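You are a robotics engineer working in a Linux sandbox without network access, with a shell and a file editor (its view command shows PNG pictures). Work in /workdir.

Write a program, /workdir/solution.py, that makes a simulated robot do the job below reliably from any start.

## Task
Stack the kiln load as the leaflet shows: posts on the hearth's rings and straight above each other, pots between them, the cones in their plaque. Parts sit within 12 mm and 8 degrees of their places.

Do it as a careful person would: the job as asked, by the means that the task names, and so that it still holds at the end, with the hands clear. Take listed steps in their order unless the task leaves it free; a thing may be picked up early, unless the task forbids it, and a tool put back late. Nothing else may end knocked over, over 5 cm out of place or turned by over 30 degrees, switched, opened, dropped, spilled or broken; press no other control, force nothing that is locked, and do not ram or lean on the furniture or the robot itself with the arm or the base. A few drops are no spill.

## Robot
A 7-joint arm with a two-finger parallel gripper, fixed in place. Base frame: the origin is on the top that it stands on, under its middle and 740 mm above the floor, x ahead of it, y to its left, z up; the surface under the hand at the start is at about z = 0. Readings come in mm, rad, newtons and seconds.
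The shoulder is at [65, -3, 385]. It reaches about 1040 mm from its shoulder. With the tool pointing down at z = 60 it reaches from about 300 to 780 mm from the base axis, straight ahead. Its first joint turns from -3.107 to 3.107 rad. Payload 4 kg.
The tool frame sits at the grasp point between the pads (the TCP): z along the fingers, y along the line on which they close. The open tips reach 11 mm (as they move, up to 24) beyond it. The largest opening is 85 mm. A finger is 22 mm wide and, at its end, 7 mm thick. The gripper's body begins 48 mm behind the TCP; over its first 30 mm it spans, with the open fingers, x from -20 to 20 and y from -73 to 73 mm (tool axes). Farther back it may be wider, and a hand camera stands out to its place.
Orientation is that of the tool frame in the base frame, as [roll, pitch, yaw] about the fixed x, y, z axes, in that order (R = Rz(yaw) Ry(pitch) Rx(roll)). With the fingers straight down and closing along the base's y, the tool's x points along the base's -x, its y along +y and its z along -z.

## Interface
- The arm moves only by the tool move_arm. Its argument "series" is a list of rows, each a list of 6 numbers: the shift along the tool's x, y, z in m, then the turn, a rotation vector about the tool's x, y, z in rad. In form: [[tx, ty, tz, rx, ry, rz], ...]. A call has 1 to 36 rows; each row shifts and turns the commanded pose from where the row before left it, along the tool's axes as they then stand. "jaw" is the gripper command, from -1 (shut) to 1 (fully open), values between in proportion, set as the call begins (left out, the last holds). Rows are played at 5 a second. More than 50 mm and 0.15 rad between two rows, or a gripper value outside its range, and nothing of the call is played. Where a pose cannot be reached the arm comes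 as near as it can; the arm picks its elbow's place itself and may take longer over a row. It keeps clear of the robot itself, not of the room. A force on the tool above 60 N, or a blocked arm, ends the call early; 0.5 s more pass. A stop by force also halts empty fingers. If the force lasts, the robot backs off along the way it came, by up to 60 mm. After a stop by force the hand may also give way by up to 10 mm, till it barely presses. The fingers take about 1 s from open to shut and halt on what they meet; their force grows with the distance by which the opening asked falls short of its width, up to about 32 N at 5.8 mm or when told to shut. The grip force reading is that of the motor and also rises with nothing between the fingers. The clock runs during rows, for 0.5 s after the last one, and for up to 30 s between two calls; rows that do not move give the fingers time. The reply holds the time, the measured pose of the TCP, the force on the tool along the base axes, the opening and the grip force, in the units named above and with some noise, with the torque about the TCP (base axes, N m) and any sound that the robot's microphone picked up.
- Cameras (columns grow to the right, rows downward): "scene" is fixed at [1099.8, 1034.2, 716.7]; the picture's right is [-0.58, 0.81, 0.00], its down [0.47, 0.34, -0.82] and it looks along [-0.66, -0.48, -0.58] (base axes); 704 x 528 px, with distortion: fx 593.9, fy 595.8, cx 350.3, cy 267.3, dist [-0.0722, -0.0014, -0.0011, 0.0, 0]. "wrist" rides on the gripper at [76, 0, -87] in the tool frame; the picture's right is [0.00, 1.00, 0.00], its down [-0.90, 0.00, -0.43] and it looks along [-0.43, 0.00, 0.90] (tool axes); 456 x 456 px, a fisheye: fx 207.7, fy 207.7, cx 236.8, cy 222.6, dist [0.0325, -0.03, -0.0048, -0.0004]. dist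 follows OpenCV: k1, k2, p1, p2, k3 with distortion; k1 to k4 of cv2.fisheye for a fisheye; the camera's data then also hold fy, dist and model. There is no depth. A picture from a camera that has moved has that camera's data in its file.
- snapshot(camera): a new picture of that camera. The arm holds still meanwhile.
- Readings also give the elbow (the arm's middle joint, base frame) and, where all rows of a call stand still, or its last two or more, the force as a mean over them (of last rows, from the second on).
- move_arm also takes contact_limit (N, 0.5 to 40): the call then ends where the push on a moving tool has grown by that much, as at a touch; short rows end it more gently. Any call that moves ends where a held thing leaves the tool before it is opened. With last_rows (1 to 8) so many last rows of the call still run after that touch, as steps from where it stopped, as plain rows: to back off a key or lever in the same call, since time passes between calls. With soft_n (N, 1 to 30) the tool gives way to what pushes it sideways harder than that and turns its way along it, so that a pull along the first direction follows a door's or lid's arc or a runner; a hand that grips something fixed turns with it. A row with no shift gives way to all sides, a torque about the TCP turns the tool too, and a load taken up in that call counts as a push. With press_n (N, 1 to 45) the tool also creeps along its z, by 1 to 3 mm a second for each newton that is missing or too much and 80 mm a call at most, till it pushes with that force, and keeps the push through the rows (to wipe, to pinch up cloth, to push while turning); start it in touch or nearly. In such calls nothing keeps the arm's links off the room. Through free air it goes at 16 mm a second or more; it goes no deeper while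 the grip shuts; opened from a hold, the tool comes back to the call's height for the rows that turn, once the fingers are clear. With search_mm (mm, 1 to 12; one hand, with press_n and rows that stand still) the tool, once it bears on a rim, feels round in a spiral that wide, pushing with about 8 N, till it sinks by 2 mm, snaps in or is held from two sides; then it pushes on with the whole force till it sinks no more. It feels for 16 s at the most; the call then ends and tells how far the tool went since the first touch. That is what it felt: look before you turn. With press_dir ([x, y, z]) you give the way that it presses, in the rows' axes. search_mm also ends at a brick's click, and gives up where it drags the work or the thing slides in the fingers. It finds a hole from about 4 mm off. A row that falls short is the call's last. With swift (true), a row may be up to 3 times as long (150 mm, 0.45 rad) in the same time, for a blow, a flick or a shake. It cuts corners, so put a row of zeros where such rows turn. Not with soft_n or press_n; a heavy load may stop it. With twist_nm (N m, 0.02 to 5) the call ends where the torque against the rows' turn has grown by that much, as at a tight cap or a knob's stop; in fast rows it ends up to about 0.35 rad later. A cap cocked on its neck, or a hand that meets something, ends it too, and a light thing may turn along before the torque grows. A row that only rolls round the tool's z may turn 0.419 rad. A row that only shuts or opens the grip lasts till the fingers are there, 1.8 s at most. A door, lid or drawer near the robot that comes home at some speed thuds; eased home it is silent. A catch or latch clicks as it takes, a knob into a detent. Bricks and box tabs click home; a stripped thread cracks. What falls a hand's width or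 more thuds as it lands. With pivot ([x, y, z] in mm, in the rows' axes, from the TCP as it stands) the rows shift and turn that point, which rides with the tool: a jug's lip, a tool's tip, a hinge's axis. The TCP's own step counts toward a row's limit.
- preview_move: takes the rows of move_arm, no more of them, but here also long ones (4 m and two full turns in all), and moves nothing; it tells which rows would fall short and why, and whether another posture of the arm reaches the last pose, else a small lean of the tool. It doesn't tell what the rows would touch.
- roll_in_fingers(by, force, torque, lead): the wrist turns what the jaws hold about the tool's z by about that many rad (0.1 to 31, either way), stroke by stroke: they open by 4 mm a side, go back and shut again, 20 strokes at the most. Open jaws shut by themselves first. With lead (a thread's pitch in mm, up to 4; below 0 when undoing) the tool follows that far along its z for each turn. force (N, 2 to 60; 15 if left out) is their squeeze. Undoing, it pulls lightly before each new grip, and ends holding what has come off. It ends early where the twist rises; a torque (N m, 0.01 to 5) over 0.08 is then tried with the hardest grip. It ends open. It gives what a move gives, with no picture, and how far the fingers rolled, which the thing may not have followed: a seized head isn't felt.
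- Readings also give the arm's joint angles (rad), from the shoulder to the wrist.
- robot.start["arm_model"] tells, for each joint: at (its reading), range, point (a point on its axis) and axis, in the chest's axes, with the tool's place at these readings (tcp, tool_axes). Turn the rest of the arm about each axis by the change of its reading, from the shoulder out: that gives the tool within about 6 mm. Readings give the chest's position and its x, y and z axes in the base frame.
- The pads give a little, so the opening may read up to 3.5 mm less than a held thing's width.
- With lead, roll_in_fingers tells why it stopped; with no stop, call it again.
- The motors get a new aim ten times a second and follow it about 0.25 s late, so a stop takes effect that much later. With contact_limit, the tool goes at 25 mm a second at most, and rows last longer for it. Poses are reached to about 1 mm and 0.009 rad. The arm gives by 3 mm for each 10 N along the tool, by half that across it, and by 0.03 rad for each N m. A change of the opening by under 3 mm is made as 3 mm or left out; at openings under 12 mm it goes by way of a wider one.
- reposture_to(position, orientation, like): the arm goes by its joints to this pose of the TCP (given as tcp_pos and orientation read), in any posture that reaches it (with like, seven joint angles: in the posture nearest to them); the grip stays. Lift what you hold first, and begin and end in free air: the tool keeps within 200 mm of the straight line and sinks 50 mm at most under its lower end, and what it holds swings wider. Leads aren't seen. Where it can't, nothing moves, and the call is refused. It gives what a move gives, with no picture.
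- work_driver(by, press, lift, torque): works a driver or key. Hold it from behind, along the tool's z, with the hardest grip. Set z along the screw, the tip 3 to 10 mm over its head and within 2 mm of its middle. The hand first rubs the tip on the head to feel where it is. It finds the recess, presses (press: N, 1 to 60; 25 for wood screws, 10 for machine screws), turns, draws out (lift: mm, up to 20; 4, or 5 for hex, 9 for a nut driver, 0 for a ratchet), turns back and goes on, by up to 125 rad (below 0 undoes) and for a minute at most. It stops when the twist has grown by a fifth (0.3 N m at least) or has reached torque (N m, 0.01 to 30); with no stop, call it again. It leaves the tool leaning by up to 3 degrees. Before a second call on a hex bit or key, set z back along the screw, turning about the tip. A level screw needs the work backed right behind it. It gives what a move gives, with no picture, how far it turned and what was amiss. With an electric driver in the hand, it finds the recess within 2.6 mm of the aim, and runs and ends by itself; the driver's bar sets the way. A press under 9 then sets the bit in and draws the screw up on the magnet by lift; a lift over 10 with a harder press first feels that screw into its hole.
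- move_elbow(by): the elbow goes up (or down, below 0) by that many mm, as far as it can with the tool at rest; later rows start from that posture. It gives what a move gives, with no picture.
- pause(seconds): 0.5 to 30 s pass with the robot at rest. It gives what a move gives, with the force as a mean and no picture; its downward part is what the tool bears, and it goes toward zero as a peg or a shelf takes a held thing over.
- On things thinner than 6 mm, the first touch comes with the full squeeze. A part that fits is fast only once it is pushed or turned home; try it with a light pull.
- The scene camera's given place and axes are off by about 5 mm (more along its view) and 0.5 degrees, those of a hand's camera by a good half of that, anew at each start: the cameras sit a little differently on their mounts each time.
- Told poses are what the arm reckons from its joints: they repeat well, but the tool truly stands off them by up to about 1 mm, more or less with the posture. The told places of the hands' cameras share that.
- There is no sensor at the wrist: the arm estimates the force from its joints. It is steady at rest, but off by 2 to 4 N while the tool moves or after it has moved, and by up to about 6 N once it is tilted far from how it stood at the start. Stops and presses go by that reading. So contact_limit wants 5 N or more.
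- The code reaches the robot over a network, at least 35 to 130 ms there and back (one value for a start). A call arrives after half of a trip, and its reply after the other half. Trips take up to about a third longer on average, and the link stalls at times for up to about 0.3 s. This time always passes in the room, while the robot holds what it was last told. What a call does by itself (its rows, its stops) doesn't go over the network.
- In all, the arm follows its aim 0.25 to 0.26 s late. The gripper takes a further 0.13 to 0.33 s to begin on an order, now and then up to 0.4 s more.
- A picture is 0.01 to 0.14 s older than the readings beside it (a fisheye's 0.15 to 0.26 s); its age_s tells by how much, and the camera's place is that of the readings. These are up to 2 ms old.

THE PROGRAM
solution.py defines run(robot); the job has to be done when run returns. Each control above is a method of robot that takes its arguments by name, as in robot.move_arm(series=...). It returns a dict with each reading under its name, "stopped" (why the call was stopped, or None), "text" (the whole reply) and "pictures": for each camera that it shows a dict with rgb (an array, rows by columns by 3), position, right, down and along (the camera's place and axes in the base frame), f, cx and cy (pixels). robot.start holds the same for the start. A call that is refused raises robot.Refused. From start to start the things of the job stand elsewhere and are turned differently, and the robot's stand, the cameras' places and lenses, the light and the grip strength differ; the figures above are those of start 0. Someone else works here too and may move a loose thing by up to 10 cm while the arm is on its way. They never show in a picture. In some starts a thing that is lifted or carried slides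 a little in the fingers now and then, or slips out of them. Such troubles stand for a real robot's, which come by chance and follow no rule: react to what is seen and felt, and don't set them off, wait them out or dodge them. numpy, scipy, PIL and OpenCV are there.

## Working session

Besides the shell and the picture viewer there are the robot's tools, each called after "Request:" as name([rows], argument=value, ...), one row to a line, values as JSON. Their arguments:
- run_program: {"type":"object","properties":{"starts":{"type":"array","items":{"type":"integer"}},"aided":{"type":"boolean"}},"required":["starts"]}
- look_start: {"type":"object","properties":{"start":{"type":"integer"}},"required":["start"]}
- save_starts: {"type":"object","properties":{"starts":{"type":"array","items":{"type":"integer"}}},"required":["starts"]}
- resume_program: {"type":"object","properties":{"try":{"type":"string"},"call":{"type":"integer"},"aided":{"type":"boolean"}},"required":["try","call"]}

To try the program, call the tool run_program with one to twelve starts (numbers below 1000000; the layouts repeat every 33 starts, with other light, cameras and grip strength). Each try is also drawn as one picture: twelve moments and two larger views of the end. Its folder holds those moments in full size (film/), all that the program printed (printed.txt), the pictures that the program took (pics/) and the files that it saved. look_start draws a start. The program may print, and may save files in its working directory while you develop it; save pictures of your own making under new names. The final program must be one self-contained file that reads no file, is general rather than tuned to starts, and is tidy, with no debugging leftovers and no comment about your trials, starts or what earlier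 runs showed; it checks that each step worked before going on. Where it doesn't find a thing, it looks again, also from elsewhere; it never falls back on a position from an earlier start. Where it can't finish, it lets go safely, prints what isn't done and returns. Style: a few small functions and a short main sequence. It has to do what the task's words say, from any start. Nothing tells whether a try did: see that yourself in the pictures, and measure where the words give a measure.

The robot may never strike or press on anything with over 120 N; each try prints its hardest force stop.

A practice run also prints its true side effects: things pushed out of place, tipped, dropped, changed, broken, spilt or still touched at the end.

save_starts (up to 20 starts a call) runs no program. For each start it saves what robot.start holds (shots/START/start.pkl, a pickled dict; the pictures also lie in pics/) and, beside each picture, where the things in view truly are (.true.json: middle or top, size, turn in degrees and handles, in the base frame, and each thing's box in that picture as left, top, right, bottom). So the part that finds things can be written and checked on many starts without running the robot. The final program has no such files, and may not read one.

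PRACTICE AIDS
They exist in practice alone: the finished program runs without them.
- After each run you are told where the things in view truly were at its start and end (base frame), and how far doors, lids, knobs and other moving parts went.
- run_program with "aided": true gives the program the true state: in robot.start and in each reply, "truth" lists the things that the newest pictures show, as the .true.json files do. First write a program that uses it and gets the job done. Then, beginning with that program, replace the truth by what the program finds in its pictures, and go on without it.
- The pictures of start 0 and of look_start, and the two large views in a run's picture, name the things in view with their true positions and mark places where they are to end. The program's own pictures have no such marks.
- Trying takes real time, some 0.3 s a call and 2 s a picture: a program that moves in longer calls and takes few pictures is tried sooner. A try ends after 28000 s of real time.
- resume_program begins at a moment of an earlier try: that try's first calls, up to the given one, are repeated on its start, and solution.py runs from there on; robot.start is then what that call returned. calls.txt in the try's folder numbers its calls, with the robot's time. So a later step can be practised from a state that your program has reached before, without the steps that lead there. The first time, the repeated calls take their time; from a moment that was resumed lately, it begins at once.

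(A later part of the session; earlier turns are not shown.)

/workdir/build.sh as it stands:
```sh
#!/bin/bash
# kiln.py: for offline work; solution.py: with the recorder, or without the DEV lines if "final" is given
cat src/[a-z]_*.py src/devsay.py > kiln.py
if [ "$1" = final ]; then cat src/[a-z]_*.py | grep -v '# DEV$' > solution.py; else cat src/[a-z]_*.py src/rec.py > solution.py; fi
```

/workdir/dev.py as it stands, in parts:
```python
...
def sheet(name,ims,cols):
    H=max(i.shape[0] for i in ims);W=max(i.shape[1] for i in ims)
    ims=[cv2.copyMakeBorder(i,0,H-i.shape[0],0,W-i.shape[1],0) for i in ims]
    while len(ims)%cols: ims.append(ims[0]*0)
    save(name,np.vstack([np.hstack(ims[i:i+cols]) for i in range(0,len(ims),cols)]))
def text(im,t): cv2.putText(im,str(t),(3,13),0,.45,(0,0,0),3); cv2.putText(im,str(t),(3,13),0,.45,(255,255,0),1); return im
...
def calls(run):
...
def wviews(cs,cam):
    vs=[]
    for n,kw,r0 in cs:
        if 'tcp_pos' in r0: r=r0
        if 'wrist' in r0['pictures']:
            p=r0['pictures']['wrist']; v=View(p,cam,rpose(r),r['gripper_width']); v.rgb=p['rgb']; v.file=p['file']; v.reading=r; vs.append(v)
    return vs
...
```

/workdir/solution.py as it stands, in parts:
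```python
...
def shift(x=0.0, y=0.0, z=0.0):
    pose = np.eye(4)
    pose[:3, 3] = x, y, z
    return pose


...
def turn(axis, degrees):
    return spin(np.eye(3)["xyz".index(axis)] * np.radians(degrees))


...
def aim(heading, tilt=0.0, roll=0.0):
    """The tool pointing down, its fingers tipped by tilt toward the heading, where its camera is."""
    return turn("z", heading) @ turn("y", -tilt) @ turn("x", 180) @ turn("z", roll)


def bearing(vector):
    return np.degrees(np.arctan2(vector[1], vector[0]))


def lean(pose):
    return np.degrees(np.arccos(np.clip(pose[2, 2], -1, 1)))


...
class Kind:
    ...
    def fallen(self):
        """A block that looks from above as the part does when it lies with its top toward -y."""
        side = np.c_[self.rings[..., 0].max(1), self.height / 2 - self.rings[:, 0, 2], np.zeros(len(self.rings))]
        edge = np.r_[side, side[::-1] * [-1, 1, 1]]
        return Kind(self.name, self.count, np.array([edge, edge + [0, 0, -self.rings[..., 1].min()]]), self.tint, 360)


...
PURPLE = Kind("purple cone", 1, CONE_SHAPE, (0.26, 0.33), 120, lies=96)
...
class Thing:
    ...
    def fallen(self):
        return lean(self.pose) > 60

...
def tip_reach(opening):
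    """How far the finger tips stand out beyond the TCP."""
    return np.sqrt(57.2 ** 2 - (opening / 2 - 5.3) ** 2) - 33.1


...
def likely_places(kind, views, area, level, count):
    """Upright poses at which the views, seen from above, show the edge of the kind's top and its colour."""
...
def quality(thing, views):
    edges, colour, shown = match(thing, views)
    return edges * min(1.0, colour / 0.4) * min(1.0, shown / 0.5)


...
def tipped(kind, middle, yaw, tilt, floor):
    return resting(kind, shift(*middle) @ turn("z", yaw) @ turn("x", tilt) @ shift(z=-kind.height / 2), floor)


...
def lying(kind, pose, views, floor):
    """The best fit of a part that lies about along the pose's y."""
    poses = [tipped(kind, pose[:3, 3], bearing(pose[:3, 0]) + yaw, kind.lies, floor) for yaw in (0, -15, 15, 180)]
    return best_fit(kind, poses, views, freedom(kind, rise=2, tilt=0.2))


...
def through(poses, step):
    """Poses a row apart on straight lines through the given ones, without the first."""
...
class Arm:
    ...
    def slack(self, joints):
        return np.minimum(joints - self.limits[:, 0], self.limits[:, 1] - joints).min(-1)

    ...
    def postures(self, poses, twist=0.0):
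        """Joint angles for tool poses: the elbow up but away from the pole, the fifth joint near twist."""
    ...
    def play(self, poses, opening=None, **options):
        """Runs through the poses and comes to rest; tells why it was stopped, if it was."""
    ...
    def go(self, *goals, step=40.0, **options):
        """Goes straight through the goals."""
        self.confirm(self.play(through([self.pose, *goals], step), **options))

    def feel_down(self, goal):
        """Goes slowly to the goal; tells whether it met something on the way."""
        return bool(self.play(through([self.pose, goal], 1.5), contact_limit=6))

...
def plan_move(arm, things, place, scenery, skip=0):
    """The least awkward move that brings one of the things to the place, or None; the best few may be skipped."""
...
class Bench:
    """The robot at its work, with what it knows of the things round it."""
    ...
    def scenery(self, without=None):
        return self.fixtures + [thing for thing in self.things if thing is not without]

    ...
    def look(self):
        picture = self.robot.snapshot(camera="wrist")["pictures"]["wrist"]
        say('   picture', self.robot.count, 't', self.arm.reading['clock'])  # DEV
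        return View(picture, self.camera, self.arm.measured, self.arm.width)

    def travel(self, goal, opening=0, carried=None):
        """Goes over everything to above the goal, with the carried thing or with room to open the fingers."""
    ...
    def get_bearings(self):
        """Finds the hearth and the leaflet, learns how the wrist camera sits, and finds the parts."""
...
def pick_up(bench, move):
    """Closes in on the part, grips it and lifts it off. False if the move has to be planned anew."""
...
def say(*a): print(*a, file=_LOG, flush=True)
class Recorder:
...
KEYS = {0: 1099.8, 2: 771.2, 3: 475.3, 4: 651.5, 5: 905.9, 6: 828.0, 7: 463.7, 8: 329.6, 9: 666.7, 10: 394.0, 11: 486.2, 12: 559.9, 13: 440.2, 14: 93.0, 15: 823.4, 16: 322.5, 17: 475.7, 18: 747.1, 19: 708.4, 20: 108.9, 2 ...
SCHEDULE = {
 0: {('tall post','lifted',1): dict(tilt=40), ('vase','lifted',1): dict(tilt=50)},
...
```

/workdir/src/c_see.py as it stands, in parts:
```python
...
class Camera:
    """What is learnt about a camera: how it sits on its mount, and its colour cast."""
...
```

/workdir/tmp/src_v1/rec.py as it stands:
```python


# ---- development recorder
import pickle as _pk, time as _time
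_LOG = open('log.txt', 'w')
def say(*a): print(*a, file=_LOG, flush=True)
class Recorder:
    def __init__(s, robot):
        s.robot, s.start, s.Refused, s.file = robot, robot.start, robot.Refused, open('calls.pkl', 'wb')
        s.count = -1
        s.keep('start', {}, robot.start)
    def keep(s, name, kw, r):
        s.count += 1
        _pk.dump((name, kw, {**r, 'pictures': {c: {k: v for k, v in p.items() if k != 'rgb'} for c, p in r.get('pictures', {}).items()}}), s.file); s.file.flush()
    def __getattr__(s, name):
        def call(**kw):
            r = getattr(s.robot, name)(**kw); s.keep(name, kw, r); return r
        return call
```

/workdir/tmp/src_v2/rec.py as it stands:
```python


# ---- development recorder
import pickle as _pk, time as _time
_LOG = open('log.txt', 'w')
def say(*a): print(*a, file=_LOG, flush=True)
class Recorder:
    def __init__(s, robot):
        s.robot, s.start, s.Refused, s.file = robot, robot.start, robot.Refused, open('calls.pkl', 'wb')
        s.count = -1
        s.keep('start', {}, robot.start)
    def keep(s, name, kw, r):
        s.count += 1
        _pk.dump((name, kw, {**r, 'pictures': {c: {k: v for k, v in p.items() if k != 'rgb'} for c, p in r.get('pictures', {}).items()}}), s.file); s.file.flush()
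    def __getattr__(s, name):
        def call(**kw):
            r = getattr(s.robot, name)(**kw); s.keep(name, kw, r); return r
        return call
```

```bash
cd /workdir && cat > tmp/exp_cone.py <<'E'
def run(robot):
    import traceback
    robot = Recorder(robot); np.set_printoptions(precision=1, suppress=True, linewidth=200)
    bench = Bench(robot); arm = bench.arm
    try:
        bench.get_bearings()
        cone = next(t for t in bench.things if t.kind is PURPLE)
        spot = Thing(PURPLE, bench.hearth.pose @ shift(0, 0, 36))
        move = plan_move(arm, [cone], spot, bench.scenery()); pick_up(bench, move)
        bench.travel(shift(z=30) @ move.release, carried=cone); arm.go(shift(z=12) @ move.release)
        arm.go(arm.pose @ turn('y', 35), step=20); arm.go(opening=45); arm.go(shift(z=80) @ arm.pose)
        bench.things.remove(cone); where = spot.pose[:3, 3]
        for rel, z, jaw, roll in [(96, 10, 0, 0), (96, 10, 16, 0), (105, 10, 0, 0), (96, 19, 0, 0), (88, 12, 0, 0), (96, 10, 0, 10), (96, 10, 0, 25), (80, 15, 14, 0)]:
            views = []
            for side in (-35, 35):
                goal = shift(where[0], where[1] + side, 170) @ aim(0)
                if side < 0: bench.travel(goal, opening=85)
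                arm.go(goal, opening=85); views.append(bench.look())
            area = where[:2] - 90, where[:2] + 90
            found = [lying(PURPLE, p, views, bench.hearth) for p in likely_places(PURPLE.fallen(), views, area, 48, 3)]
            cone = max(found, key=lambda t: quality(t, views)); where = cone.middle
            say('cone', cone.middle, round(lean(cone.pose)), quality(cone, views))
            pose = tipped(PURPLE, cone.middle, bearing(cone.pose[:3, 2]) + 90, 96, bench.hearth)
            gs = [pose @ shift(0, -5.85, z) @ turn('z', roll) @ aim(-90, rel, r) @ shift(z=-tip_reach(20)) for r in (0, 180)]
            g = max(gs, key=lambda g: arm.slack(arm.postures(g[None]))[0])
            bench.travel(shift(z=50) @ g, opening=40); arm.go(shift(z=12) @ g, opening=40)
            t = arm.feel_down(shift(z=-5) @ g); say('VARIANT', rel, z, jaw, roll, 'touch', t, (arm.measured - g)[:3, 3], arm.reading['ft_force'])
            before = arm.measured
            arm.go(opening=jaw); arm.play([]); say('   closed', arm.width, arm.reading['grip_force'], arm.reading['ft_force'], (arm.measured - before)[:3, 3])
            bench.look()
            st = arm.play(through([arm.pose, shift(z=40) @ arm.pose], 10)); say('   lifted', arm.width, arm.reading['grip_force'], st); bench.look()
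            if not st:
                arm.play([arm.pose] * 15); say('   later', arm.width)
                arm.feel_down(shift(z=-39) @ arm.pose)
            arm.go(opening=45); arm.go(shift(z=70) @ arm.pose)
    except Exception:
        say(traceback.format_exc())
E
./build.sh; cat tmp/exp_cone.py >> solution.py; sed -i 's/^SCHEDULE = {/SCHEDULE = {} and {/' solution.py
```

```text
(no output)
```

Request:
run_program(starts=[8])

```text
start 8: the program ran to its end; ended at 300 s after 177 calls; force stops 0; side effects: none; picture: runs/018_start8/film.png
truly, at the start (base frame, mm): tall kiln post middle [598.0, 325.0, 42.0], turned -180.0 degrees; sake cup middle [663.0, 325.0, 35.0], turned 180.0 degrees; tall kiln post middle [598.0, 400.0, 42.0], turned -180.0 degrees; sake cup middle [663.0, 407.0, 35.0], turned -180.0 degrees; tall kiln post middle [598.0, 475.0, 42.0], turned -180.0 degrees; sake cup middle [663.0, 489.0, 35.0], turned -180.0 degrees; round kiln shelf middle [800.0, 380.0, 56.0], turned -180.0 degrees; short kiln post middle [302.0, 325.0, 32.0], turned 180.0 degrees; sauce dish middle [237.0, 325.0, 26.0], turned -180.0 degrees; short kiln post middle [302.0, 400.0, 32.0], turned 180.0 degrees; sauce dish middle [238.0, 469.0, 26.0], turned -68.0 degrees; short kiln post middle [302.0, 475.0, 32.0], turned -180.0 degrees; sauce dish middle [402.0, 581.0, 26.0], turned 22.0 degrees; round kiln shelf middle [100.0, 380.0, 56.0], turned -180.0 degrees; bud vase middle [685.0, 562.0, 43.0], turned -81.0 degrees; bud vase middle [563.0, 575.0, 43.0], turned -9.0 degrees
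truly, at the end (base frame, mm): tall kiln post middle [598.0, 325.0, 42.0], turned -180.0 degrees; sake cup middle [663.0, 325.0, 35.0], turned -180.0 degrees; tall kiln post middle [598.0, 400.0, 42.0], turned -180.0 degrees; sake cup middle [663.0, 407.0, 35.0], turned -180.0 degrees; tall kiln post middle [598.0, 475.0, 42.0], turned -180.0 degrees; sake cup middle [663.0, 489.0, 35.0], turned -180.0 degrees; round kiln shelf middle [800.0, 380.0, 56.0], turned -180.0 degrees; short kiln post middle [302.0, 325.0, 32.0], turned -180.0 degrees; sauce dish middle [237.0, 325.0, 26.0], turned -180.0 degrees; short kiln post middle [302.0, 400.0, 32.0], turned -180.0 degrees; sauce dish middle [238.0, 469.0, 26.0], turned -68.0 degrees; short kiln post middle [302.0, 475.0, 32.0], turned -180.0 degrees; sauce dish middle [402.0, 581.0, 26.0], turned 22.0 degrees; round kiln shelf middle [100.0, 380.0, 56.0], turned -180.0 degrees; bud vase middle [685.0, 562.0, 43.0], turned -81.0 degrees; bud vase middle [563.0, 575.0, 43.0], turned -9.0 degrees
```

```bash
cd /workdir && ./build.sh; sed -n '/^cone/,$p' runs/018_start8/log.txt | grep -v picture | cut -c1-130; python - <<'E'
from dev import *
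cs=calls('018_start8'); vs=wviews(cs,Camera())[7:]
ims=[text(cv2.resize(v.rgb[170:370,137:337],(300,300),interpolation=cv2.INTER_CUBIC),v.file) for i,v in enumerate(vs) if i%4>1]
sheet('a',ims,6)
E
```

```text
cone [467.3 411.2  52.5] 95 0.8820048758833591
VARIANT 96 10 0 0 touch False [ 0.   0.4 -2.4] [-1.2, 0.0, 5.8]
   closed 17.6 36.8 [-0.1, -0.4, 7.4] [1.2 0.2 1.8]
   lifted 0.0 27.3 None
   later 0.0
cone [467.1 410.1  52.1] 94 0.8791152036272989
VARIANT 96 10 16 0 touch False [-0.1 -0.  -2.3] [-1.9, 0.5, 5.1]
   closed 18.1 18.1 [-1.2, 1.3, 7.6] [1.4 0.4 1.7]
   lifted 18.1 18.0 None
   later 18.1
cone [467.2 409.2  52.1] 95 0.8895939087962252
VARIANT 105 10 0 0 touch True [ 0.   0.5 -0.4] [0.0, 0.6, 1.0]
   closed 16.5 37.1 [0.4, 0.5, 2.9] [0.3 0.6 1.9]
   lifted 0.0 28.6 stopped in row 5: the held thing left the tool; the commanded pose is now the measured one
cone [469.6 408.1  51.7] 95 0.8804626656344006
VARIANT 96 19 0 0 touch True [-0.6 -0.1 -1.5] [-0.5, 0.4, 1.8]
   closed 13.2 37.2 [-1.3, 0.5, 9.4] [1.4 1.1 5.4]
   lifted 0.0 23.4 stopped in row 6: the held thing left the tool; the commanded pose is now the measured one
cone [470.  405.6  51.3] 94 0.9081693212134122
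VARIANT 88 12 0 0 touch True [-0.1 -0.2 -0.5] [0.1, 0.3, 3.3]
   closed 14.0 36.7 [-1.3, -0.1, 7.5] [1.5 0.9 3.8]
   lifted 0.0 30.0 stopped in row 4: the held thing left the tool; the commanded pose is now the measured one
cone [467.4 403.7  51.7] 95 0.9062894887310171
VARIANT 96 10 0 10 touch True [-0.5  0.1  2.2] [-1.0, 0.9, 2.7]
   closed 12.4 36.5 [-1.1, 1.2, 5.6] [0.8 0.7 2.7]
   lifted 0.0 27.5 None
   later 0.0
cone [468.5 403.9  52.8] 93 0.8900953526584425
VARIANT 96 10 0 25 touch True [-0.  -0.   8.4] [-0.2, 1.2, 0.5]
   closed 6.8 37.0 [-0.4, -0.4, 3.3] [ 0.7 -0.4  2.9]
   lifted 0.0 27.1 stopped in row 4: the held thing left the tool; the commanded pose is now the measured one
cone [466.2 420.7  51.4] 97 0.8824780628039224
VARIANT 80 15 14 0 touch True [-0.2  0.3  1.4] [0.8, 1.7, 2.9]
   closed 14.9 2.3 [1.4, 1.9, 4.1] [0.9 0.1 1.7]
   lifted 14.9 1.5 None
   later 14.9
```

View /workdir/tmp/a.png

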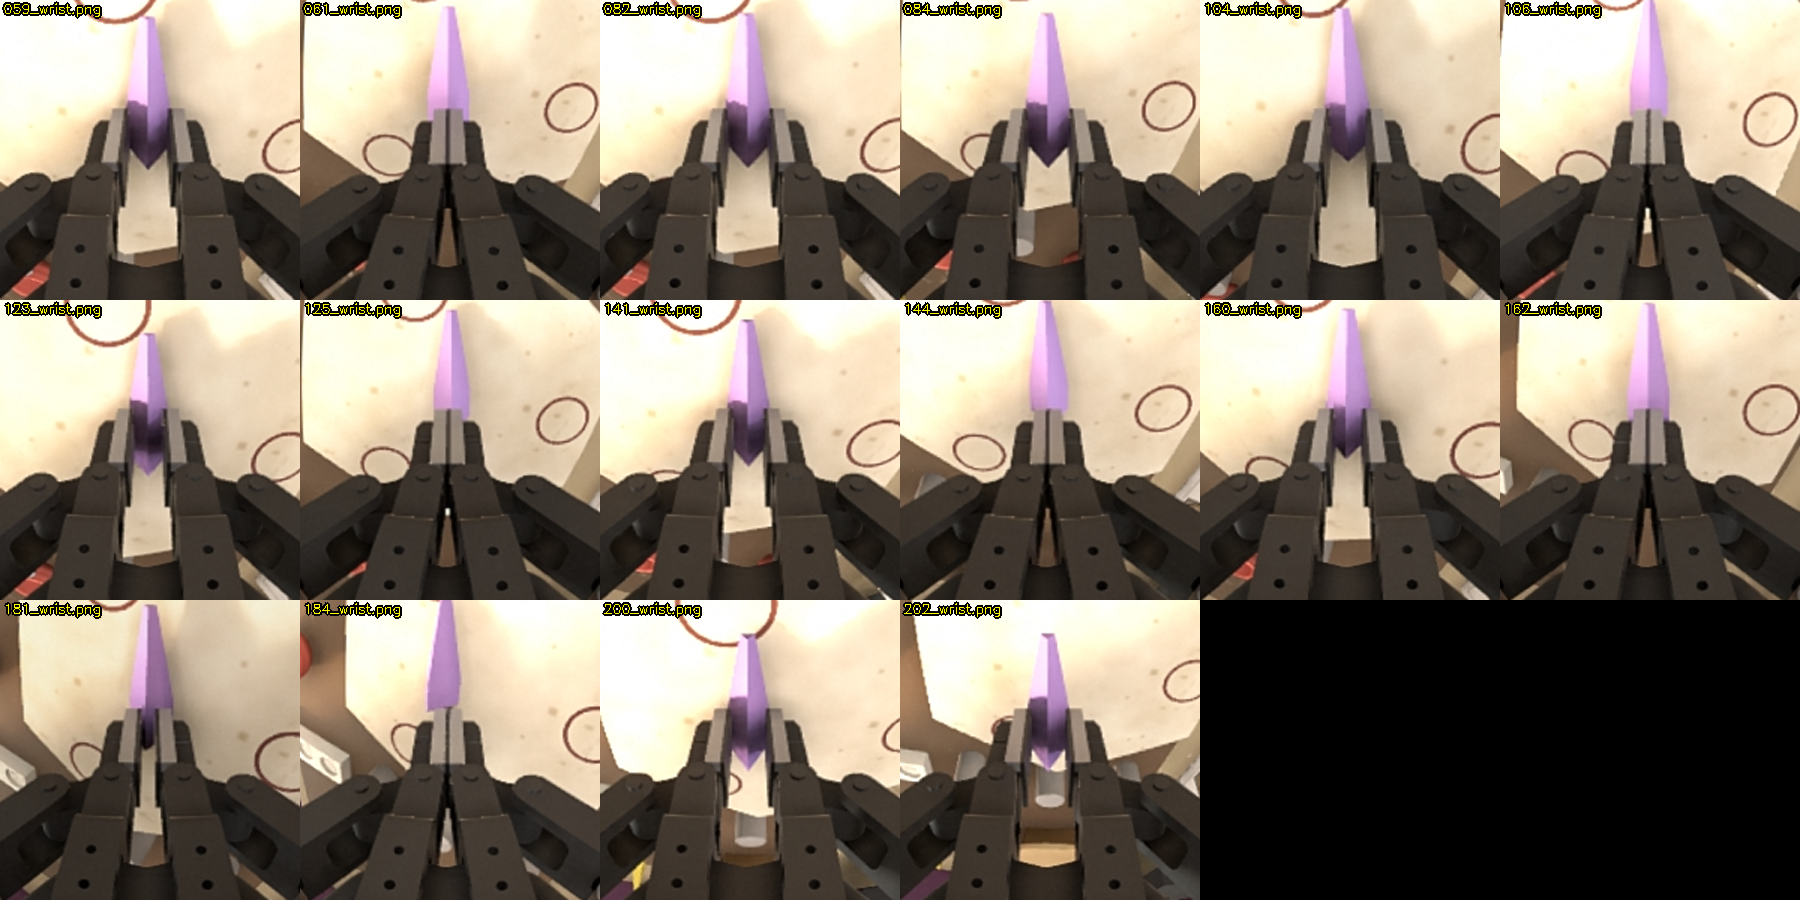

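```bash
cd /workdir; ls; ls runs src tmp | head -150; wc -l src/*.py
```

```text
build.sh
cal.py
core.py
dev.py
ed.py
kiln.py
lib.py
mk.sh
motion.py
pics
runs
shapefit.py
shots
solution.py
src
start0
tmp
runs:
003_start15
004_start0
005_start0
006_start0
007_start0
008_start0
009_start0
010_start15
010_start18
010_start2
010_start4
010_start6
010_start8
011_start0
012_start0
013_start0
014_start0
014_start2
014_start5
014_start6
014_start7
014_start8
015_start10
015_start11
015_start12
015_start15
015_start2
015_start3
015_start4
015_start5
015_start6
015_start7
015_start8
015_start9
016_start12
016_start14
016_start2
016_start4
016_start6
016_start8
017_start0
017_start11
017_start3
017_start5
017_start7
017_start9
018_start8

src:
a_geom.py
b_parts.py
c_see.py
d_arm.py
devsay.py
e_plan.py
exp_head.py
f_job.py
rec.py

tmp:
a.png
b.png
bundle.py
c1.py
col.py
d5.png
d5.py
d6.png
d6.py
d7.png
d7.py
e0.npy
e1.npy
ed.py
exp.py
exp_cone.py
final.py
front.py
held.py
hop.py
kiln_snapshot.py
kin.py
layouts.pkl
layouts.py
leaf.py
lying.py
lying2.py
m1.png
m2.png
m3.png
mkexp.py
mock.out
mock.py
mont.py
moves.py
o1
o1.txt
o2
o2.txt
restock.py
shapes.py
shapes2.py
sheet.py
shelves.py
src_v1
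src_v2
stats.py
stock.py
t1.py
t2.py
t3.py
t4.py
t5.py
t6.py
t7.py
tilts.py
trace.py
   66 src/a_geom.py
  163 src/b_parts.py
  288 src/c_see.py
  115 src/d_arm.py
    3 src/devsay.py
  163 src/e_plan.py
   14 src/exp_head.py
  329 src/f_job.py
   46 src/rec.py
 1187 total
```

```bash
cd /workdir; cat src/a_geom.py src/b_parts.py src/c_see.py
```

```text
"""Stacks the kiln load as the leaflet shows. Lengths are in mm; poses are 4 x 4 matrices in the base frame."""
from contextlib import suppress
from dataclasses import dataclass
from itertools import product

import cv2
import numpy as np
from numpy.linalg import inv, norm
from scipy.spatial.transform import Rotation


# ---------------------------------------------------------------- poses

def shift(x=0.0, y=0.0, z=0.0):
    pose = np.eye(4)
    pose[:3, 3] = x, y, z
    return pose


def spin(vector):
    pose = np.eye(4)
    pose[:3, :3] = cv2.Rodrigues(np.array(vector, float))[0]
    return pose


def turn(axis, degrees):
    return spin(np.eye(3)["xyz".index(axis)] * np.radians(degrees))


def turned(pose, rotation):
    """The pose turned on the spot, about the base's axes."""
    return shift(*pose[:3, 3]) @ rotation @ shift(*-pose[:3, 3]) @ pose


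def ring_of_shifts(radius):
    return [shift(*apply(turn("z", yaw), (radius, 0, 0))) for yaw in range(0, 360, 60)]


def rotvec(pose):
    return Rotation.from_matrix(pose[:3, :3]).as_rotvec()


def apply(pose, points):
    return np.asarray(points, float) @ pose[:3, :3].T + pose[:3, 3]


def unit(vectors):
    return vectors / (norm(vectors, axis=-1, keepdims=True) + 1e-12)


def aim(heading, tilt=0.0, roll=0.0):
    """The tool pointing down, its fingers tipped by tilt toward the heading, where its camera is."""
    return turn("z", heading) @ turn("y", -tilt) @ turn("x", 180) @ turn("z", roll)


def bearing(vector):
    return np.degrees(np.arctan2(vector[1], vector[0]))


def lean(pose):
    return np.degrees(np.arccos(np.clip(pose[2, 2], -1, 1)))


def apart(a, b):
    """How far two poses differ; a degree counts as 1.5 mm."""
    return max(norm(a[:3, 3] - b[:3, 3]), 1.5 * np.degrees(norm(rotvec(inv(a) @ b))))

# ---------------------------------------------------------------- the parts

BOARD = 12.0            # top of the board that the parts stand on
BOARD_TINT = 0.23, -0.21


def lathe(*profile, sides=32, start=0.0):
    """Rings of corners, from the bottom up, for a profile of (radius, height)."""
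    angles = np.radians(start + np.arange(sides) * 360 / sides)
    return np.array([np.c_[r * np.cos(angles), r * np.sin(angles), np.full(sides, z)] for r, z in profile])


def box(length, width, height):
    return lathe((0.5 ** 0.5, 0), (0.5 ** 0.5, 1), sides=4, start=45) * [length, width, height]


@dataclass(eq=False)
class Kind:
    """A part's shape, with its origin under its middle and its front toward +y."""
    name: str
    count: int
    rings: np.ndarray
    tint: tuple             # log(red / green), log(blue / green)
    repeat: float = 0.0     # the turn after which it looks the same; 0 if it is round
    mouth: float = 0.0      # a pot's inner radius
    marks: tuple = ()       # circles on its top
    leans: float = 0.0      # its tilt when it rests on an edge
    lies: float = 0.0       # its tilt when it has fallen over

    @property
    def height(self):
        return self.rings[-1, 0, 2]

    @property
    def radius(self):
        return norm(self.rings[..., :2], axis=-1).max()

    @property
    def rim(self):
        return lathe((self.mouth, self.height))[0] if self.mouth else self.rings[-1]

    def fallen(self):
        """A block that looks from above as the part does when it lies with its top toward -y."""
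        side = np.c_[self.rings[..., 0].max(1), self.height / 2 - self.rings[:, 0, 2], np.zeros(len(self.rings))]
        edge = np.r_[side, side[::-1] * [-1, 1, 1]]
        return Kind(self.name, self.count, np.array([edge, edge + [0, 0, -self.rings[..., 1].min()]]), self.tint, 360)


POST_PLACES = [apply(turn("z", angle), (66.5, 0, 0)) for angle in (-90, 30, 150)]
SOCKETS = [(x, 0, 0) for x in (35.7, 0, -35.7)]
CONE_SHAPE = lathe((11.7, 0), (11.7, 16), (3, 60), sides=3, start=90)

HEARTH = Kind("hearth", 1, lathe((103.5, 0), (103.5, 36), sides=6), (0.05, -0.13), 120,
              marks=[lathe((17, 36))[0] + place for place in POST_PLACES])
LEAFLET = Kind("leaflet", 1, box(420, 2, 297), (0.03, -0.06))
TALL = Kind("tall post", 3, lathe((13, 0), (13, 60)), (0.25, -0.38), lies=90)
SHORT = Kind("short post", 3, lathe((13, 0), (13, 40)), (0.09, -0.08), lies=90)
CUP = Kind("cup", 3, lathe((15, 0), (18.8, 6), (22.2, 14), (23.8, 24), (24, 35), (23.7, 46)), (-0.18, 0.23),
           mouth=20, leans=30, lies=85)
DISH = Kind("dish", 3, lathe((15, 0), (19, 4), (23.1, 10), (24.5, 18), (24.7, 28)), (0.73, -0.16),
            mouth=21, leans=35, lies=80)
VASE = Kind("vase", 2, lathe((13.5, 0), (18, 6), (21.7, 14), (22.3, 22), (21.5, 30), (18.2, 38), (13.6, 46),
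                             (12.4, 54), (12.7, 62)), (-0.18, -0.2), mouth=9, lies=95)
SHELF = Kind("shelf", 2, lathe((87.5, 0), (87.5, 8), sides=64), (0.19, -0.34), leans=20)
PLAQUE = Kind("plaque", 1, box(108, 34, 16), (0.05, -0.1), 180,
              marks=[lathe((12.5, 16))[0] + socket for socket in SOCKETS])
YELLOW = Kind("yellow cone", 1, CONE_SHAPE, (0.16, -0.75), 120, lies=96)
ORANGE = Kind("orange cone", 1, CONE_SHAPE, (0.5, -0.65), 120, lies=96)
PURPLE = Kind("purple cone", 1, CONE_SHAPE, (0.26, 0.33), 120, lies=96)
CONES = [YELLOW, ORANGE, PURPLE]
PARTS = [SHELF, CUP, DISH, VASE, *CONES, PLAQUE, TALL, SHORT]


@dataclass(eq=False)
class Thing:
    kind: Kind
    pose: np.ndarray

    @property
    def middle(self):
        return apply(self.pose, (0, 0, self.kind.height / 2))

    @property
    def corners(self):
        return apply(self.pose, self.kind.rings.reshape(-1, 3))

    @property
    def top(self):
        return self.corners[:, 2].max()

    @property
    def upright(self):
        return lean(self.pose) < 6

    @property
    def fallen(self):
        return lean(self.pose) > 60

    def under(self, points, margin=0.0):
        """Whether the points lie over or under the thing."""
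        return self.distance(points * [1, 1, 0] + self.middle * [0, 0, 1]) < margin

    def distance(self, points):
        """How far the points are outside the thing."""
        local, rings, half = apply(inv(self.pose), points), self.kind.rings, self.kind.height / 2
        if rings.shape[1] in (4, 6):
            sides = (rings[0] + np.roll(rings[0], 1, 0))[:, :2] / 2
            across = (local[..., :2] @ unit(sides).T - norm(sides, axis=1)).max(-1)
        else:
            radius = np.interp(local[..., 2], rings[:, 0, 2], norm(rings[:, 0, :2], axis=1))
            across = np.hypot(local[..., 0], local[..., 1]) - radius
        along = np.abs(local[..., 2] - half) - half
        return np.hypot(np.maximum(across, 0), np.maximum(along, 0)) + np.minimum(np.maximum(across, along), 0)


def fixture(rings, pose):
    return Thing(Kind("fixture", 1, rings, (0, 0)), pose)


ROBOT_STAND = [fixture(box(220, 354, 36), shift(13, 40, 65)), fixture(lathe((29, 0), (29, 1200)), shift(-50, 173, 0)),
               fixture(lathe((55, 0), (55, 440)), shift(60, 0, 0))]
TABLE = fixture(box(4000, 4000, 100), shift(z=-100))


def ware_board(hearth):
    """The board that carries the hearth, and its two blocks for the shelves."""
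    return [fixture(box(880, 330, BOARD), hearth @ shift(0, 50, -BOARD)),
            *(fixture(box(70, 70, 40), hearth @ shift(x, -20, 0)) for x in (-350, 350))]


def kiln_load(hearth):
    """The leaflet's steps: each part at its place."""
    def layer(post, pot, level):
        return ([(post, x, y, level) for x, y, _ in POST_PLACES] + [(pot, -0.79 * x, -0.79 * y, level) for x, y, _ in POST_PLACES]
                + [(SHELF, 0, 0, level + post.height)])

    places = layer(TALL, CUP, 36) + layer(SHORT, DISH, 104)
    places += [(VASE, 44.5, -27.5, 152), (VASE, -44.5, -27.5, 152), (PLAQUE, 0, 43, 152)]
    places += [(cone, x, 43, 162) for cone, (x, _, _) in zip(CONES, SOCKETS)]
    return [Thing(kind, hearth @ shift(*place)) for kind, *place in places]


# ---------------------------------------------------------------- the hand

def tip_reach(opening):
    """How far the finger tips stand out beyond the TCP."""
    return np.sqrt(57.2 ** 2 - (opening / 2 - 5.3) ** 2) - 33.1


def hand_balls(opening):
    """The hand and wrist as balls (x, y, z, radius) in the tool frame."""
    y, z = opening / 2, tip_reach(opening)
    corner = (55 + y / 5, -77 - y / 4)
    rods = [((y + 3.5, z - 3.5), (y + 3.5, z - 34), 7.5, 3.7), ((y + 8, z - 42), (y + 25, z - 51), 6, 7.5),
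            ((y + 7.5, z - 44), (13, -77), 13, 6.5), ((y + 25, z - 51), corner, 6, 8), (corner, (30, -86), 6, 10)]
    balls = [(x, side * b, c, radius) for start, end, half, radius in rods for b, c in np.linspace(start, end, 5)
             for x in (-half, 0, half) for side in (1, -1)]
    balls += [(a, b, -73, 15) for a, b in product((-18, 18), (-14, 0, 14))] + [(0, b, -92, 30) for b in (-14, 14)]
    balls += [(0, 0, c, 39) for c in range(-115, -320, -24)]
    balls += [(58, b, -158, 21) for b in (-24, 0, 24)] + [(82, 0, -99, 21), (-48, 0, -102, 22)]
    return np.array(balls)


# ---------------------------------------------------------------- seeing

def sample(image, pixels, border=cv2.BORDER_REPLICATE):
    grid = np.atleast_3d(pixels).astype(np.float32) if pixels.ndim == 3 else pixels[None].astype(np.float32)
    values = cv2.remap(image, grid, None, cv2.INTER_LINEAR, borderMode=border)
    return values if pixels.ndim == 3 else values[0]


def edge_directions(image, noise):
    """Cosine and sine of twice the direction across the edges, fading out where there is only noise."""
    gx, gy = (cv2.Sobel(image, cv2.CV_32F, *order, scale=1 / 8) for order in ((1, 0), (0, 1)))
    xx, xy, yy = (gx * gx).sum(2), (gx * gy).sum(2), (gy * gy).sum(2)
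    return np.dstack([xx - yy, 2 * xy]) / (xx + yy + noise ** 2)[..., None]


class Camera:
    """What is learnt about a camera: how it sits on its mount, and its colour cast."""

    def __init__(self):
        self.offset, self.cast = np.eye(4), np.zeros(2)


class View:
    """One picture, with the hand masked out."""

    def __init__(self, picture, camera, tool=None, opening=0.0):
        self.camera, self.fisheye, self.dist = camera, picture["model"] == "fisheye", picture["dist"]
        self.focal, self.centre = np.array([picture["f"], picture["fy"]]), np.array([picture["cx"], picture["cy"]])
        self.told = shift(*picture["position"])
        self.told[:3, :3] = np.transpose([picture["right"], picture["down"], picture["along"]])
        light = np.log(cv2.GaussianBlur(picture["rgb"].astype(np.float32), (0, 0), 0.7) + 8)
        self.tints = cv2.GaussianBlur(light[..., ::2] - light[..., 1:2], (0, 0), 0.5)
        self.image = np.dstack([light.mean(2), 2 * self.tints])
        self.edges = edge_directions(self.image, 0.025)
        rows, columns = np.indices(self.image.shape[:2])
        blown = (picture["rgb"] > 246).sum(2).astype(np.float32)
        self.glare, self.blank = np.float32(blown > 1), np.float32(cv2.erode(blown, np.ones((5, 5))) > 2)
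        self.clear = np.ones(rows.shape, np.float32)
        if self.fisheye:
            self.clear[np.hypot(columns - self.centre[0], rows - self.centre[1]) > len(rows) / 2 - 5] = 0
            balls = hand_balls(opening)
            centres = apply(tool, balls[balls[:, 2] > -95, :3])
            sizes = self.focal[0] * balls[balls[:, 2] > -95, 3] / norm(centres - self.pose[:3, 3], axis=1)
            for pixel, size in zip(self.project(centres), sizes):
                cv2.circle(self.clear, [int(v) for v in pixel], int(size + 6), 0, -1)

    @property
    def pose(self):
        return self.told @ self.camera.offset

    def project(self, points):
        local = apply(inv(self.pose), points)
        k, flat = self.dist, local[..., :2]
        if self.fisheye:
            angle = np.minimum(np.arctan2(norm(flat, axis=-1), local[..., 2]), 1.4)[..., None]
            return unit(flat) * angle * np.polyval([*k[::-1], 1], angle ** 2) * self.focal + self.centre
        flat = np.clip(flat / np.maximum(local[..., 2:], 1), -1, 1)
        square = (flat ** 2).sum(-1, keepdims=True)
        return flat * np.polyval([k[1], k[0], 1], square) * self.focal + self.centre

    def shows(self, pixels):
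        return sample(self.clear, pixels, cv2.BORDER_CONSTANT) > 0.99

    def likeness(self, kind, pixels):
        """How well the colour at these pixels suits the kind, from 0 to 1. Glare suits every kind a little."""
        miss = sample(self.tints, pixels) - self.camera.cast - kind.tint
        along = miss @ unit(np.array(kind.tint))
        spread = 0.08 + 0.4 * norm(kind.tint)
        off = (along / spread) ** 2 + ((miss ** 2).sum(-1) - along ** 2) / (0.45 * spread) ** 2
        return np.maximum(np.exp(-off / 2), 0.4 * sample(self.glare, pixels))


def outline(thing, view):
    """Points and tangents along a thing's silhouette, its top's edge and its marks, where the view shows them."""
    rings, eye = thing.kind.rings, apply(inv(thing.pose), view.pose[:3, 3])
    corners = rings.reshape(-1, 3)
    axes = np.linalg.svd([corners.mean(0) - eye])[2]
    rays = (corners - eye) @ axes.T
    hull = cv2.convexHull((rays[:, 1:] / rays[:, :1]).astype(np.float32) * 1000, returnPoints=False).ravel()
    keep = np.abs(hull // rings.shape[1] - np.roll(hull, 1) // rings.shape[1]) <= 1
    loops = [thing.kind.rim, *thing.kind.marks] if eye[2] > thing.kind.height else []
    starts = np.vstack([corners[hull][keep], *loops])
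    ways = np.vstack([corners[np.roll(hull, 1)][keep], *(np.roll(loop, 1, 0) for loop in loops)]) - starts
    pixels = view.project(apply(thing.pose, [starts, starts + ways]))
    ends = np.cumsum(norm(pixels[1] - pixels[0], axis=1) + 1e-6)
    count = int(np.clip(ends[-1] / 2, 8, 160))
    index, part = np.divmod(np.interp((np.arange(count) + 0.5) / count * ends[-1], [0, *ends], range(len(ends) + 1)), 1)
    index = index.astype(int)
    points = apply(thing.pose, starts[index] + ways[index] * part[:, None])
    pixels = view.project(points)
    normals = unit(view.project(points + unit(ways[index]) @ thing.pose[:3, :3].T) - pixels)[:, ::-1] * [1, -1]
    shown = view.shows(pixels) & (sample(view.blank, pixels) < 0.5)
    return points[shown], pixels[shown], normals[shown], shown.mean()


def edge_misses(thing, view, reach):
    """For each outline point: how many pixels the nearest edge is off, and how that changes with the point."""
    points, pixels, normals, _ = outline(thing, view)
    if len(points) < 4:
        return np.zeros((0, 3)), np.zeros((0, 3)), np.zeros(0)
    steps = np.arange(-reach - 0.75, reach + 0.8, 0.25)
    profile = sample(view.image, pixels[:, None] + normals[:, None] * steps[:, None])
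    slope = norm(profile[:, 6:] - profile[:, :-6], axis=2)
    left, mid, right = slope[:, :-2], slope[:, 1:-1], slope[:, 2:]
    peaks = np.sqrt(mid) * (mid >= left) * (mid >= right) * (mid > 0.03) * np.exp(-(steps[4:-4] / reach) ** 2)
    rows, best = np.arange(len(points)), peaks.argmax(1)
    a, b, c = left[rows, best], mid[rows, best], right[rows, best]
    misses = steps[4:-4][best] + 0.125 * (a - c) / np.minimum(a - 2 * b + c, -1e-9)
    slopes = ((view.project(points + np.eye(3)[:, None] * 0.1) - pixels) * normals).sum(2).T / 0.1
    found = peaks.max(1) > 0
    return points[found], slopes[found], misses[found]


def adjust(things, views, freedom, frame=None, camera_freedom=np.zeros(6), reaches=(6, 5, 4, 3, 2, 2, 1.5)):
    """Fits the things' outlines to the edges in the views.

    freedom tells how far each may shift (mm) and turn (rad) along the axes of the frame, by default
    the base's axes at its middle. With camera_freedom the camera's place on its mount is fitted too."""
    scales = np.r_[camera_freedom, np.tile(freedom, len(things))]
    total = np.zeros(len(scales))
    for reach in reaches:
        frames = [shift(*thing.middle) if frame is None else frame for thing in things]
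        matrix, vector = np.eye(len(scales)), -total
        for (i, thing), view in product(enumerate(things, 1), views):
            points, slopes, misses = edge_misses(thing, view, reach)
            rows = np.zeros((len(points), len(scales)))
            for column, about, sign in ((0, view.pose, -1), (6 * i, frames[i - 1], 1)):
                moments = np.cross(points - about[:3, 3], slopes)
                rows[:, column:column + 6] = sign * np.c_[slopes @ about[:3, :3], moments @ about[:3, :3]]
            weighted = (rows * scales).T / (1 + (3 * misses / reach) ** 2)
            matrix += weighted @ (rows * scales)
            vector += weighted @ misses
        step = np.linalg.solve(matrix, vector)
        total += step
        moves = [shift(*part[:3]) @ spin(part[3:]) for part in (step * scales).reshape(-1, 6)]
        views[0].camera.offset = views[0].camera.offset @ moves[0]
        for thing, about, move in zip(things, frames, moves[1:]):
            thing.pose = about @ move @ inv(about) @ thing.pose


def match(thing, views):
    """How well the views bear a thing out: by its edges, by its colour, and how much of it they show."""
    sums = np.zeros(3)
    for view in views:
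        _, pixels, normals, share = outline(thing, view)
        if share > 0.3:
            x, y = normals.T
            edges = (sample(view.edges, pixels) * np.c_[x * x - y * y, 2 * x * y]).sum(1)
            inner = view.project(thing.middle) * 0.4 + pixels * 0.6
            sums += share * np.array([edges.mean(), view.likeness(thing.kind, inner).mean(), 1])
    return (*sums[:2] / max(sums[2], 1e-6), sums[2])


def likely_places(kind, views, area, level, count):
    """Upright poses at which the views, seen from above, show the edge of the kind's top and its colour."""
    cell = 2.0 if kind.radius < 40 else 4.0
    low, high = np.array(area[0]), np.array(area[1])
    grid = low + np.dstack(np.meshgrid(*(np.arange(0, span, cell) for span in high - low)))
    yaws = np.arange(0, kind.repeat or 1, 400 / kind.radius)
    scores, weights = 0, 0.3
    for view in views:
        top, body = (view.project(np.dstack([grid, np.full(grid.shape[:2], level + part * kind.height)]))
                     for part in (1, 0.4))
        shown = view.shows(top).astype(np.float32)
        edges = edge_directions(sample(view.image, top), 0.025) * shown[..., None]
        likeness, size = view.likeness(kind, body).astype(np.float32) * view.shows(body), 0.5 * kind.radius / cell
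        blobs = cv2.GaussianBlur(likeness, (0, 0), min(size, 5)) - cv2.GaussianBlur(likeness, (0, 0), 2.2 * size)
        rims = [rim_scores(edges, apply(turn("z", yaw), kind.rim)[:, :2] / cell) for yaw in yaws]
        scores = scores + np.array([cv2.dilate(rim + blobs, np.ones((3, 3))) for rim in rims]) * shown
        weights = weights + shown
    best, poses = cv2.GaussianBlur((scores / weights).max(0), (0, 0), 1), []
    for _ in range(count):
        row, column = np.unravel_index(best.argmax(), best.shape)
        poses.append(shift(*grid[row, column], level) @ turn("z", yaws[scores[:, row, column].argmax()]))
        cv2.circle(best, (int(column), int(row)), int(max(kind.radius / 2, 20) / cell), -1, -1)
    return poses


def rim_scores(edges, polygon):
    """At each cell, how well the edge directions round it follow the polygon."""
    half = int(np.abs(polygon).max()) + 2
    template = np.zeros((2 * half + 1, 2 * half + 1, 2), np.float32)
    for a, b in zip(polygon, np.roll(polygon, 1, 0)):
        angle = 2 * np.radians(bearing(b - a) + 90)
        cv2.line(template, *(np.round([a, b]).astype(int) + half).tolist(), (np.cos(angle), np.sin(angle)))
    template /= max(norm(template, axis=2).sum(), 30)
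    return sum(cv2.filter2D(edges[..., i], -1, template[..., i], borderType=cv2.BORDER_CONSTANT) for i in (0, 1))


def freedom(kind, rise=0.0, tilt=0.0):
    """How far a standing thing may shift and turn in a fit."""
    return np.array([20, 20, rise, tilt, tilt, 0.4 if kind.repeat or tilt else 0])


def quality(thing, views):
    edges, colour, shown = match(thing, views)
    return edges * min(1.0, colour / 0.4) * min(1.0, shown / 0.5)


def best_fit(kind, poses, views, free, frame=None):
    things = [Thing(kind, pose) for pose in poses]
    for thing in things:
        adjust([thing], views, free, frame, reaches=(5, 5, 4, 3, 2, 1.5))
    return max(things, key=lambda thing: quality(thing, views))


def resting(kind, pose, floor):
    """The pose let down till the part bears on the floor, or on what that stands on."""
    points = apply(pose, np.linspace(kind.rings * [0, 0, 1], kind.rings, 5).reshape(-1, 3))
    return shift(z=(np.where(floor.under(points), floor.top, floor.pose[2, 3]) - points[:, 2]).max()) @ pose


def tipped(kind, middle, yaw, tilt, floor):
    return resting(kind, shift(*middle) @ turn("z", yaw) @ turn("x", tilt) @ shift(z=-kind.height / 2), floor)


def standing(kind, pose, views, floor):
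    """The best fit of a part that stands near the pose, or that leans there if the views bear that out better."""
    poses = [resting(kind, pose @ turn("z", yaw), floor) for yaw in range(0, 120 if kind in CONES else 1, 30)]
    thing = Thing(kind, resting(kind, best_fit(kind, poses, views, freedom(kind)).pose, floor))
    if not kind.leans or not 0.15 < quality(thing, views) < 0.85:
        return thing
    poses = [tipped(kind, thing.middle, yaw, kind.leans, floor) for yaw in range(0, 360, 30)]
    other = best_fit(kind, poses, views, freedom(kind, rise=3, tilt=0.2))
    return other if lean(other.pose) > 12 and quality(other, views) > quality(thing, views) + 0.06 else thing


def lying(kind, pose, views, floor):
    """The best fit of a part that lies about along the pose's y."""
    poses = [tipped(kind, pose[:3, 3], bearing(pose[:3, 0]) + yaw, kind.lies, floor) for yaw in (0, -15, 15, 180)]
    return best_fit(kind, poses, views, freedom(kind, rise=2, tilt=0.2))


def find_parts(kind, count, views, floors, known):
    """Up to count parts of a kind on or beside the floors, other than the things already known."""
    def is_new(thing, others):
        return all(other.distance(thing.middle) > 3 for other in others)

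    def best(things, least):
        chosen = []
        for thing in sorted(things, key=lambda thing: -quality(thing, views)):
            chosen += [thing] * bool(quality(thing, views) > least and is_new(thing, known + chosen))
        return chosen[:count]

    seen, least = [], 0.42 if kind in CONES else 0.52
    for (shape, fit), floor in product([(kind, standing)] + [(kind.fallen(), lying)] * bool(kind.lies), floors):
        if len(best(seen, least + 0.2)) == count:
            break
        margin, spare = (110, 6) if floor.top < BOARD + 1 else (kind.radius + 10, 2)
        area = floor.corners.min(0)[:2] - margin, floor.corners.max(0)[:2] + margin
        for pose in likely_places(shape, views, area, floor.top, count + spare):
            guess = Thing(shape, pose)
            if is_new(guess, known) and match(guess, views)[1] > 0.15 and len(best(seen, least + 0.2)) < count:
                seen.append(fit(kind, pose, views, floor))
                say('      guess', kind.name, fit.__name__, seen[-1].middle, round(lean(seen[-1].pose)), round(quality(seen[-1], views), 2)) if quality(seen[-1], views) > 0.35 else 0  # DEV
    return best(seen, least)


def find_hearth(views):
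    """The hearth, turned so that its board lies round it as the views show; or None."""
    places = likely_places(HEARTH, views, [(-300, -900), (1000, 900)], BOARD, 3)
    hearth = best_fit(HEARTH, [pose @ turn("z", yaw) for pose in places for yaw in (0, 60)], views, freedom(HEARTH))
    poses = [hearth.pose @ turn("z", yaw) for yaw in range(0, 360, 60)]
    boards = [ware_board(pose)[0] for pose in poses]
    for board in boards:
        adjust([board], views, freedom(HEARTH))
    edges = [match(board, views)[0] for board in boards]
    say('   board', np.array(edges), match(hearth, views)[0])  # DEV
    return Thing(HEARTH, poses[np.argmax(edges)]) if min(max(edges), match(hearth, views)[0]) > 0.35 else None


def find_leaflet(views, hearth):
    """The white sheet that leans behind the board, by its being bluer than the table round it."""
    rim = np.array([(x, 0, 0) for x in range(-200, 201, 20)] + [(x, 0, z) for x in (-210, 210) for z in range(10, 290, 14)])
    inward = np.array([(-np.sign(x), 0, 0) if z else (0, 0, 1) for x, _, z in rim]) * 10
    stands = np.array([hearth.pose @ turn("z", yaw) @ turn("x", 30) for yaw in range(-36, 37, 4)])
    offsets = np.array([(x, y, -BOARD) for x in range(-450, 451, 15) for y in range(-330, -100, 10)])
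    offsets = offsets @ hearth.pose[:3, :3].T
    scores = 0
    for view in views:
        inner, outer = (view.project((offsets[None, :, None] + np.array([apply(stand, points) for stand in stands])[:, None])
                                     .reshape(-1, len(rim), 3)) for points in (rim + inward, rim - inward))
        steps = (sample(view.image, inner) - sample(view.image, outer)) @ [0.5, -0.25, 0.5]
        scores = scores + (np.clip(steps, -0.25, 0.25) * view.shows(inner) * view.shows(outer)).sum(1)
    best = zip(*np.divmod(np.argsort(-scores)[:8], len(offsets)))
    return best_fit(LEAFLET, [shift(*offsets[j]) @ stands[i] for i, j in best], views, np.array([20, 20, 0, 0, 0, 0.2]))
```

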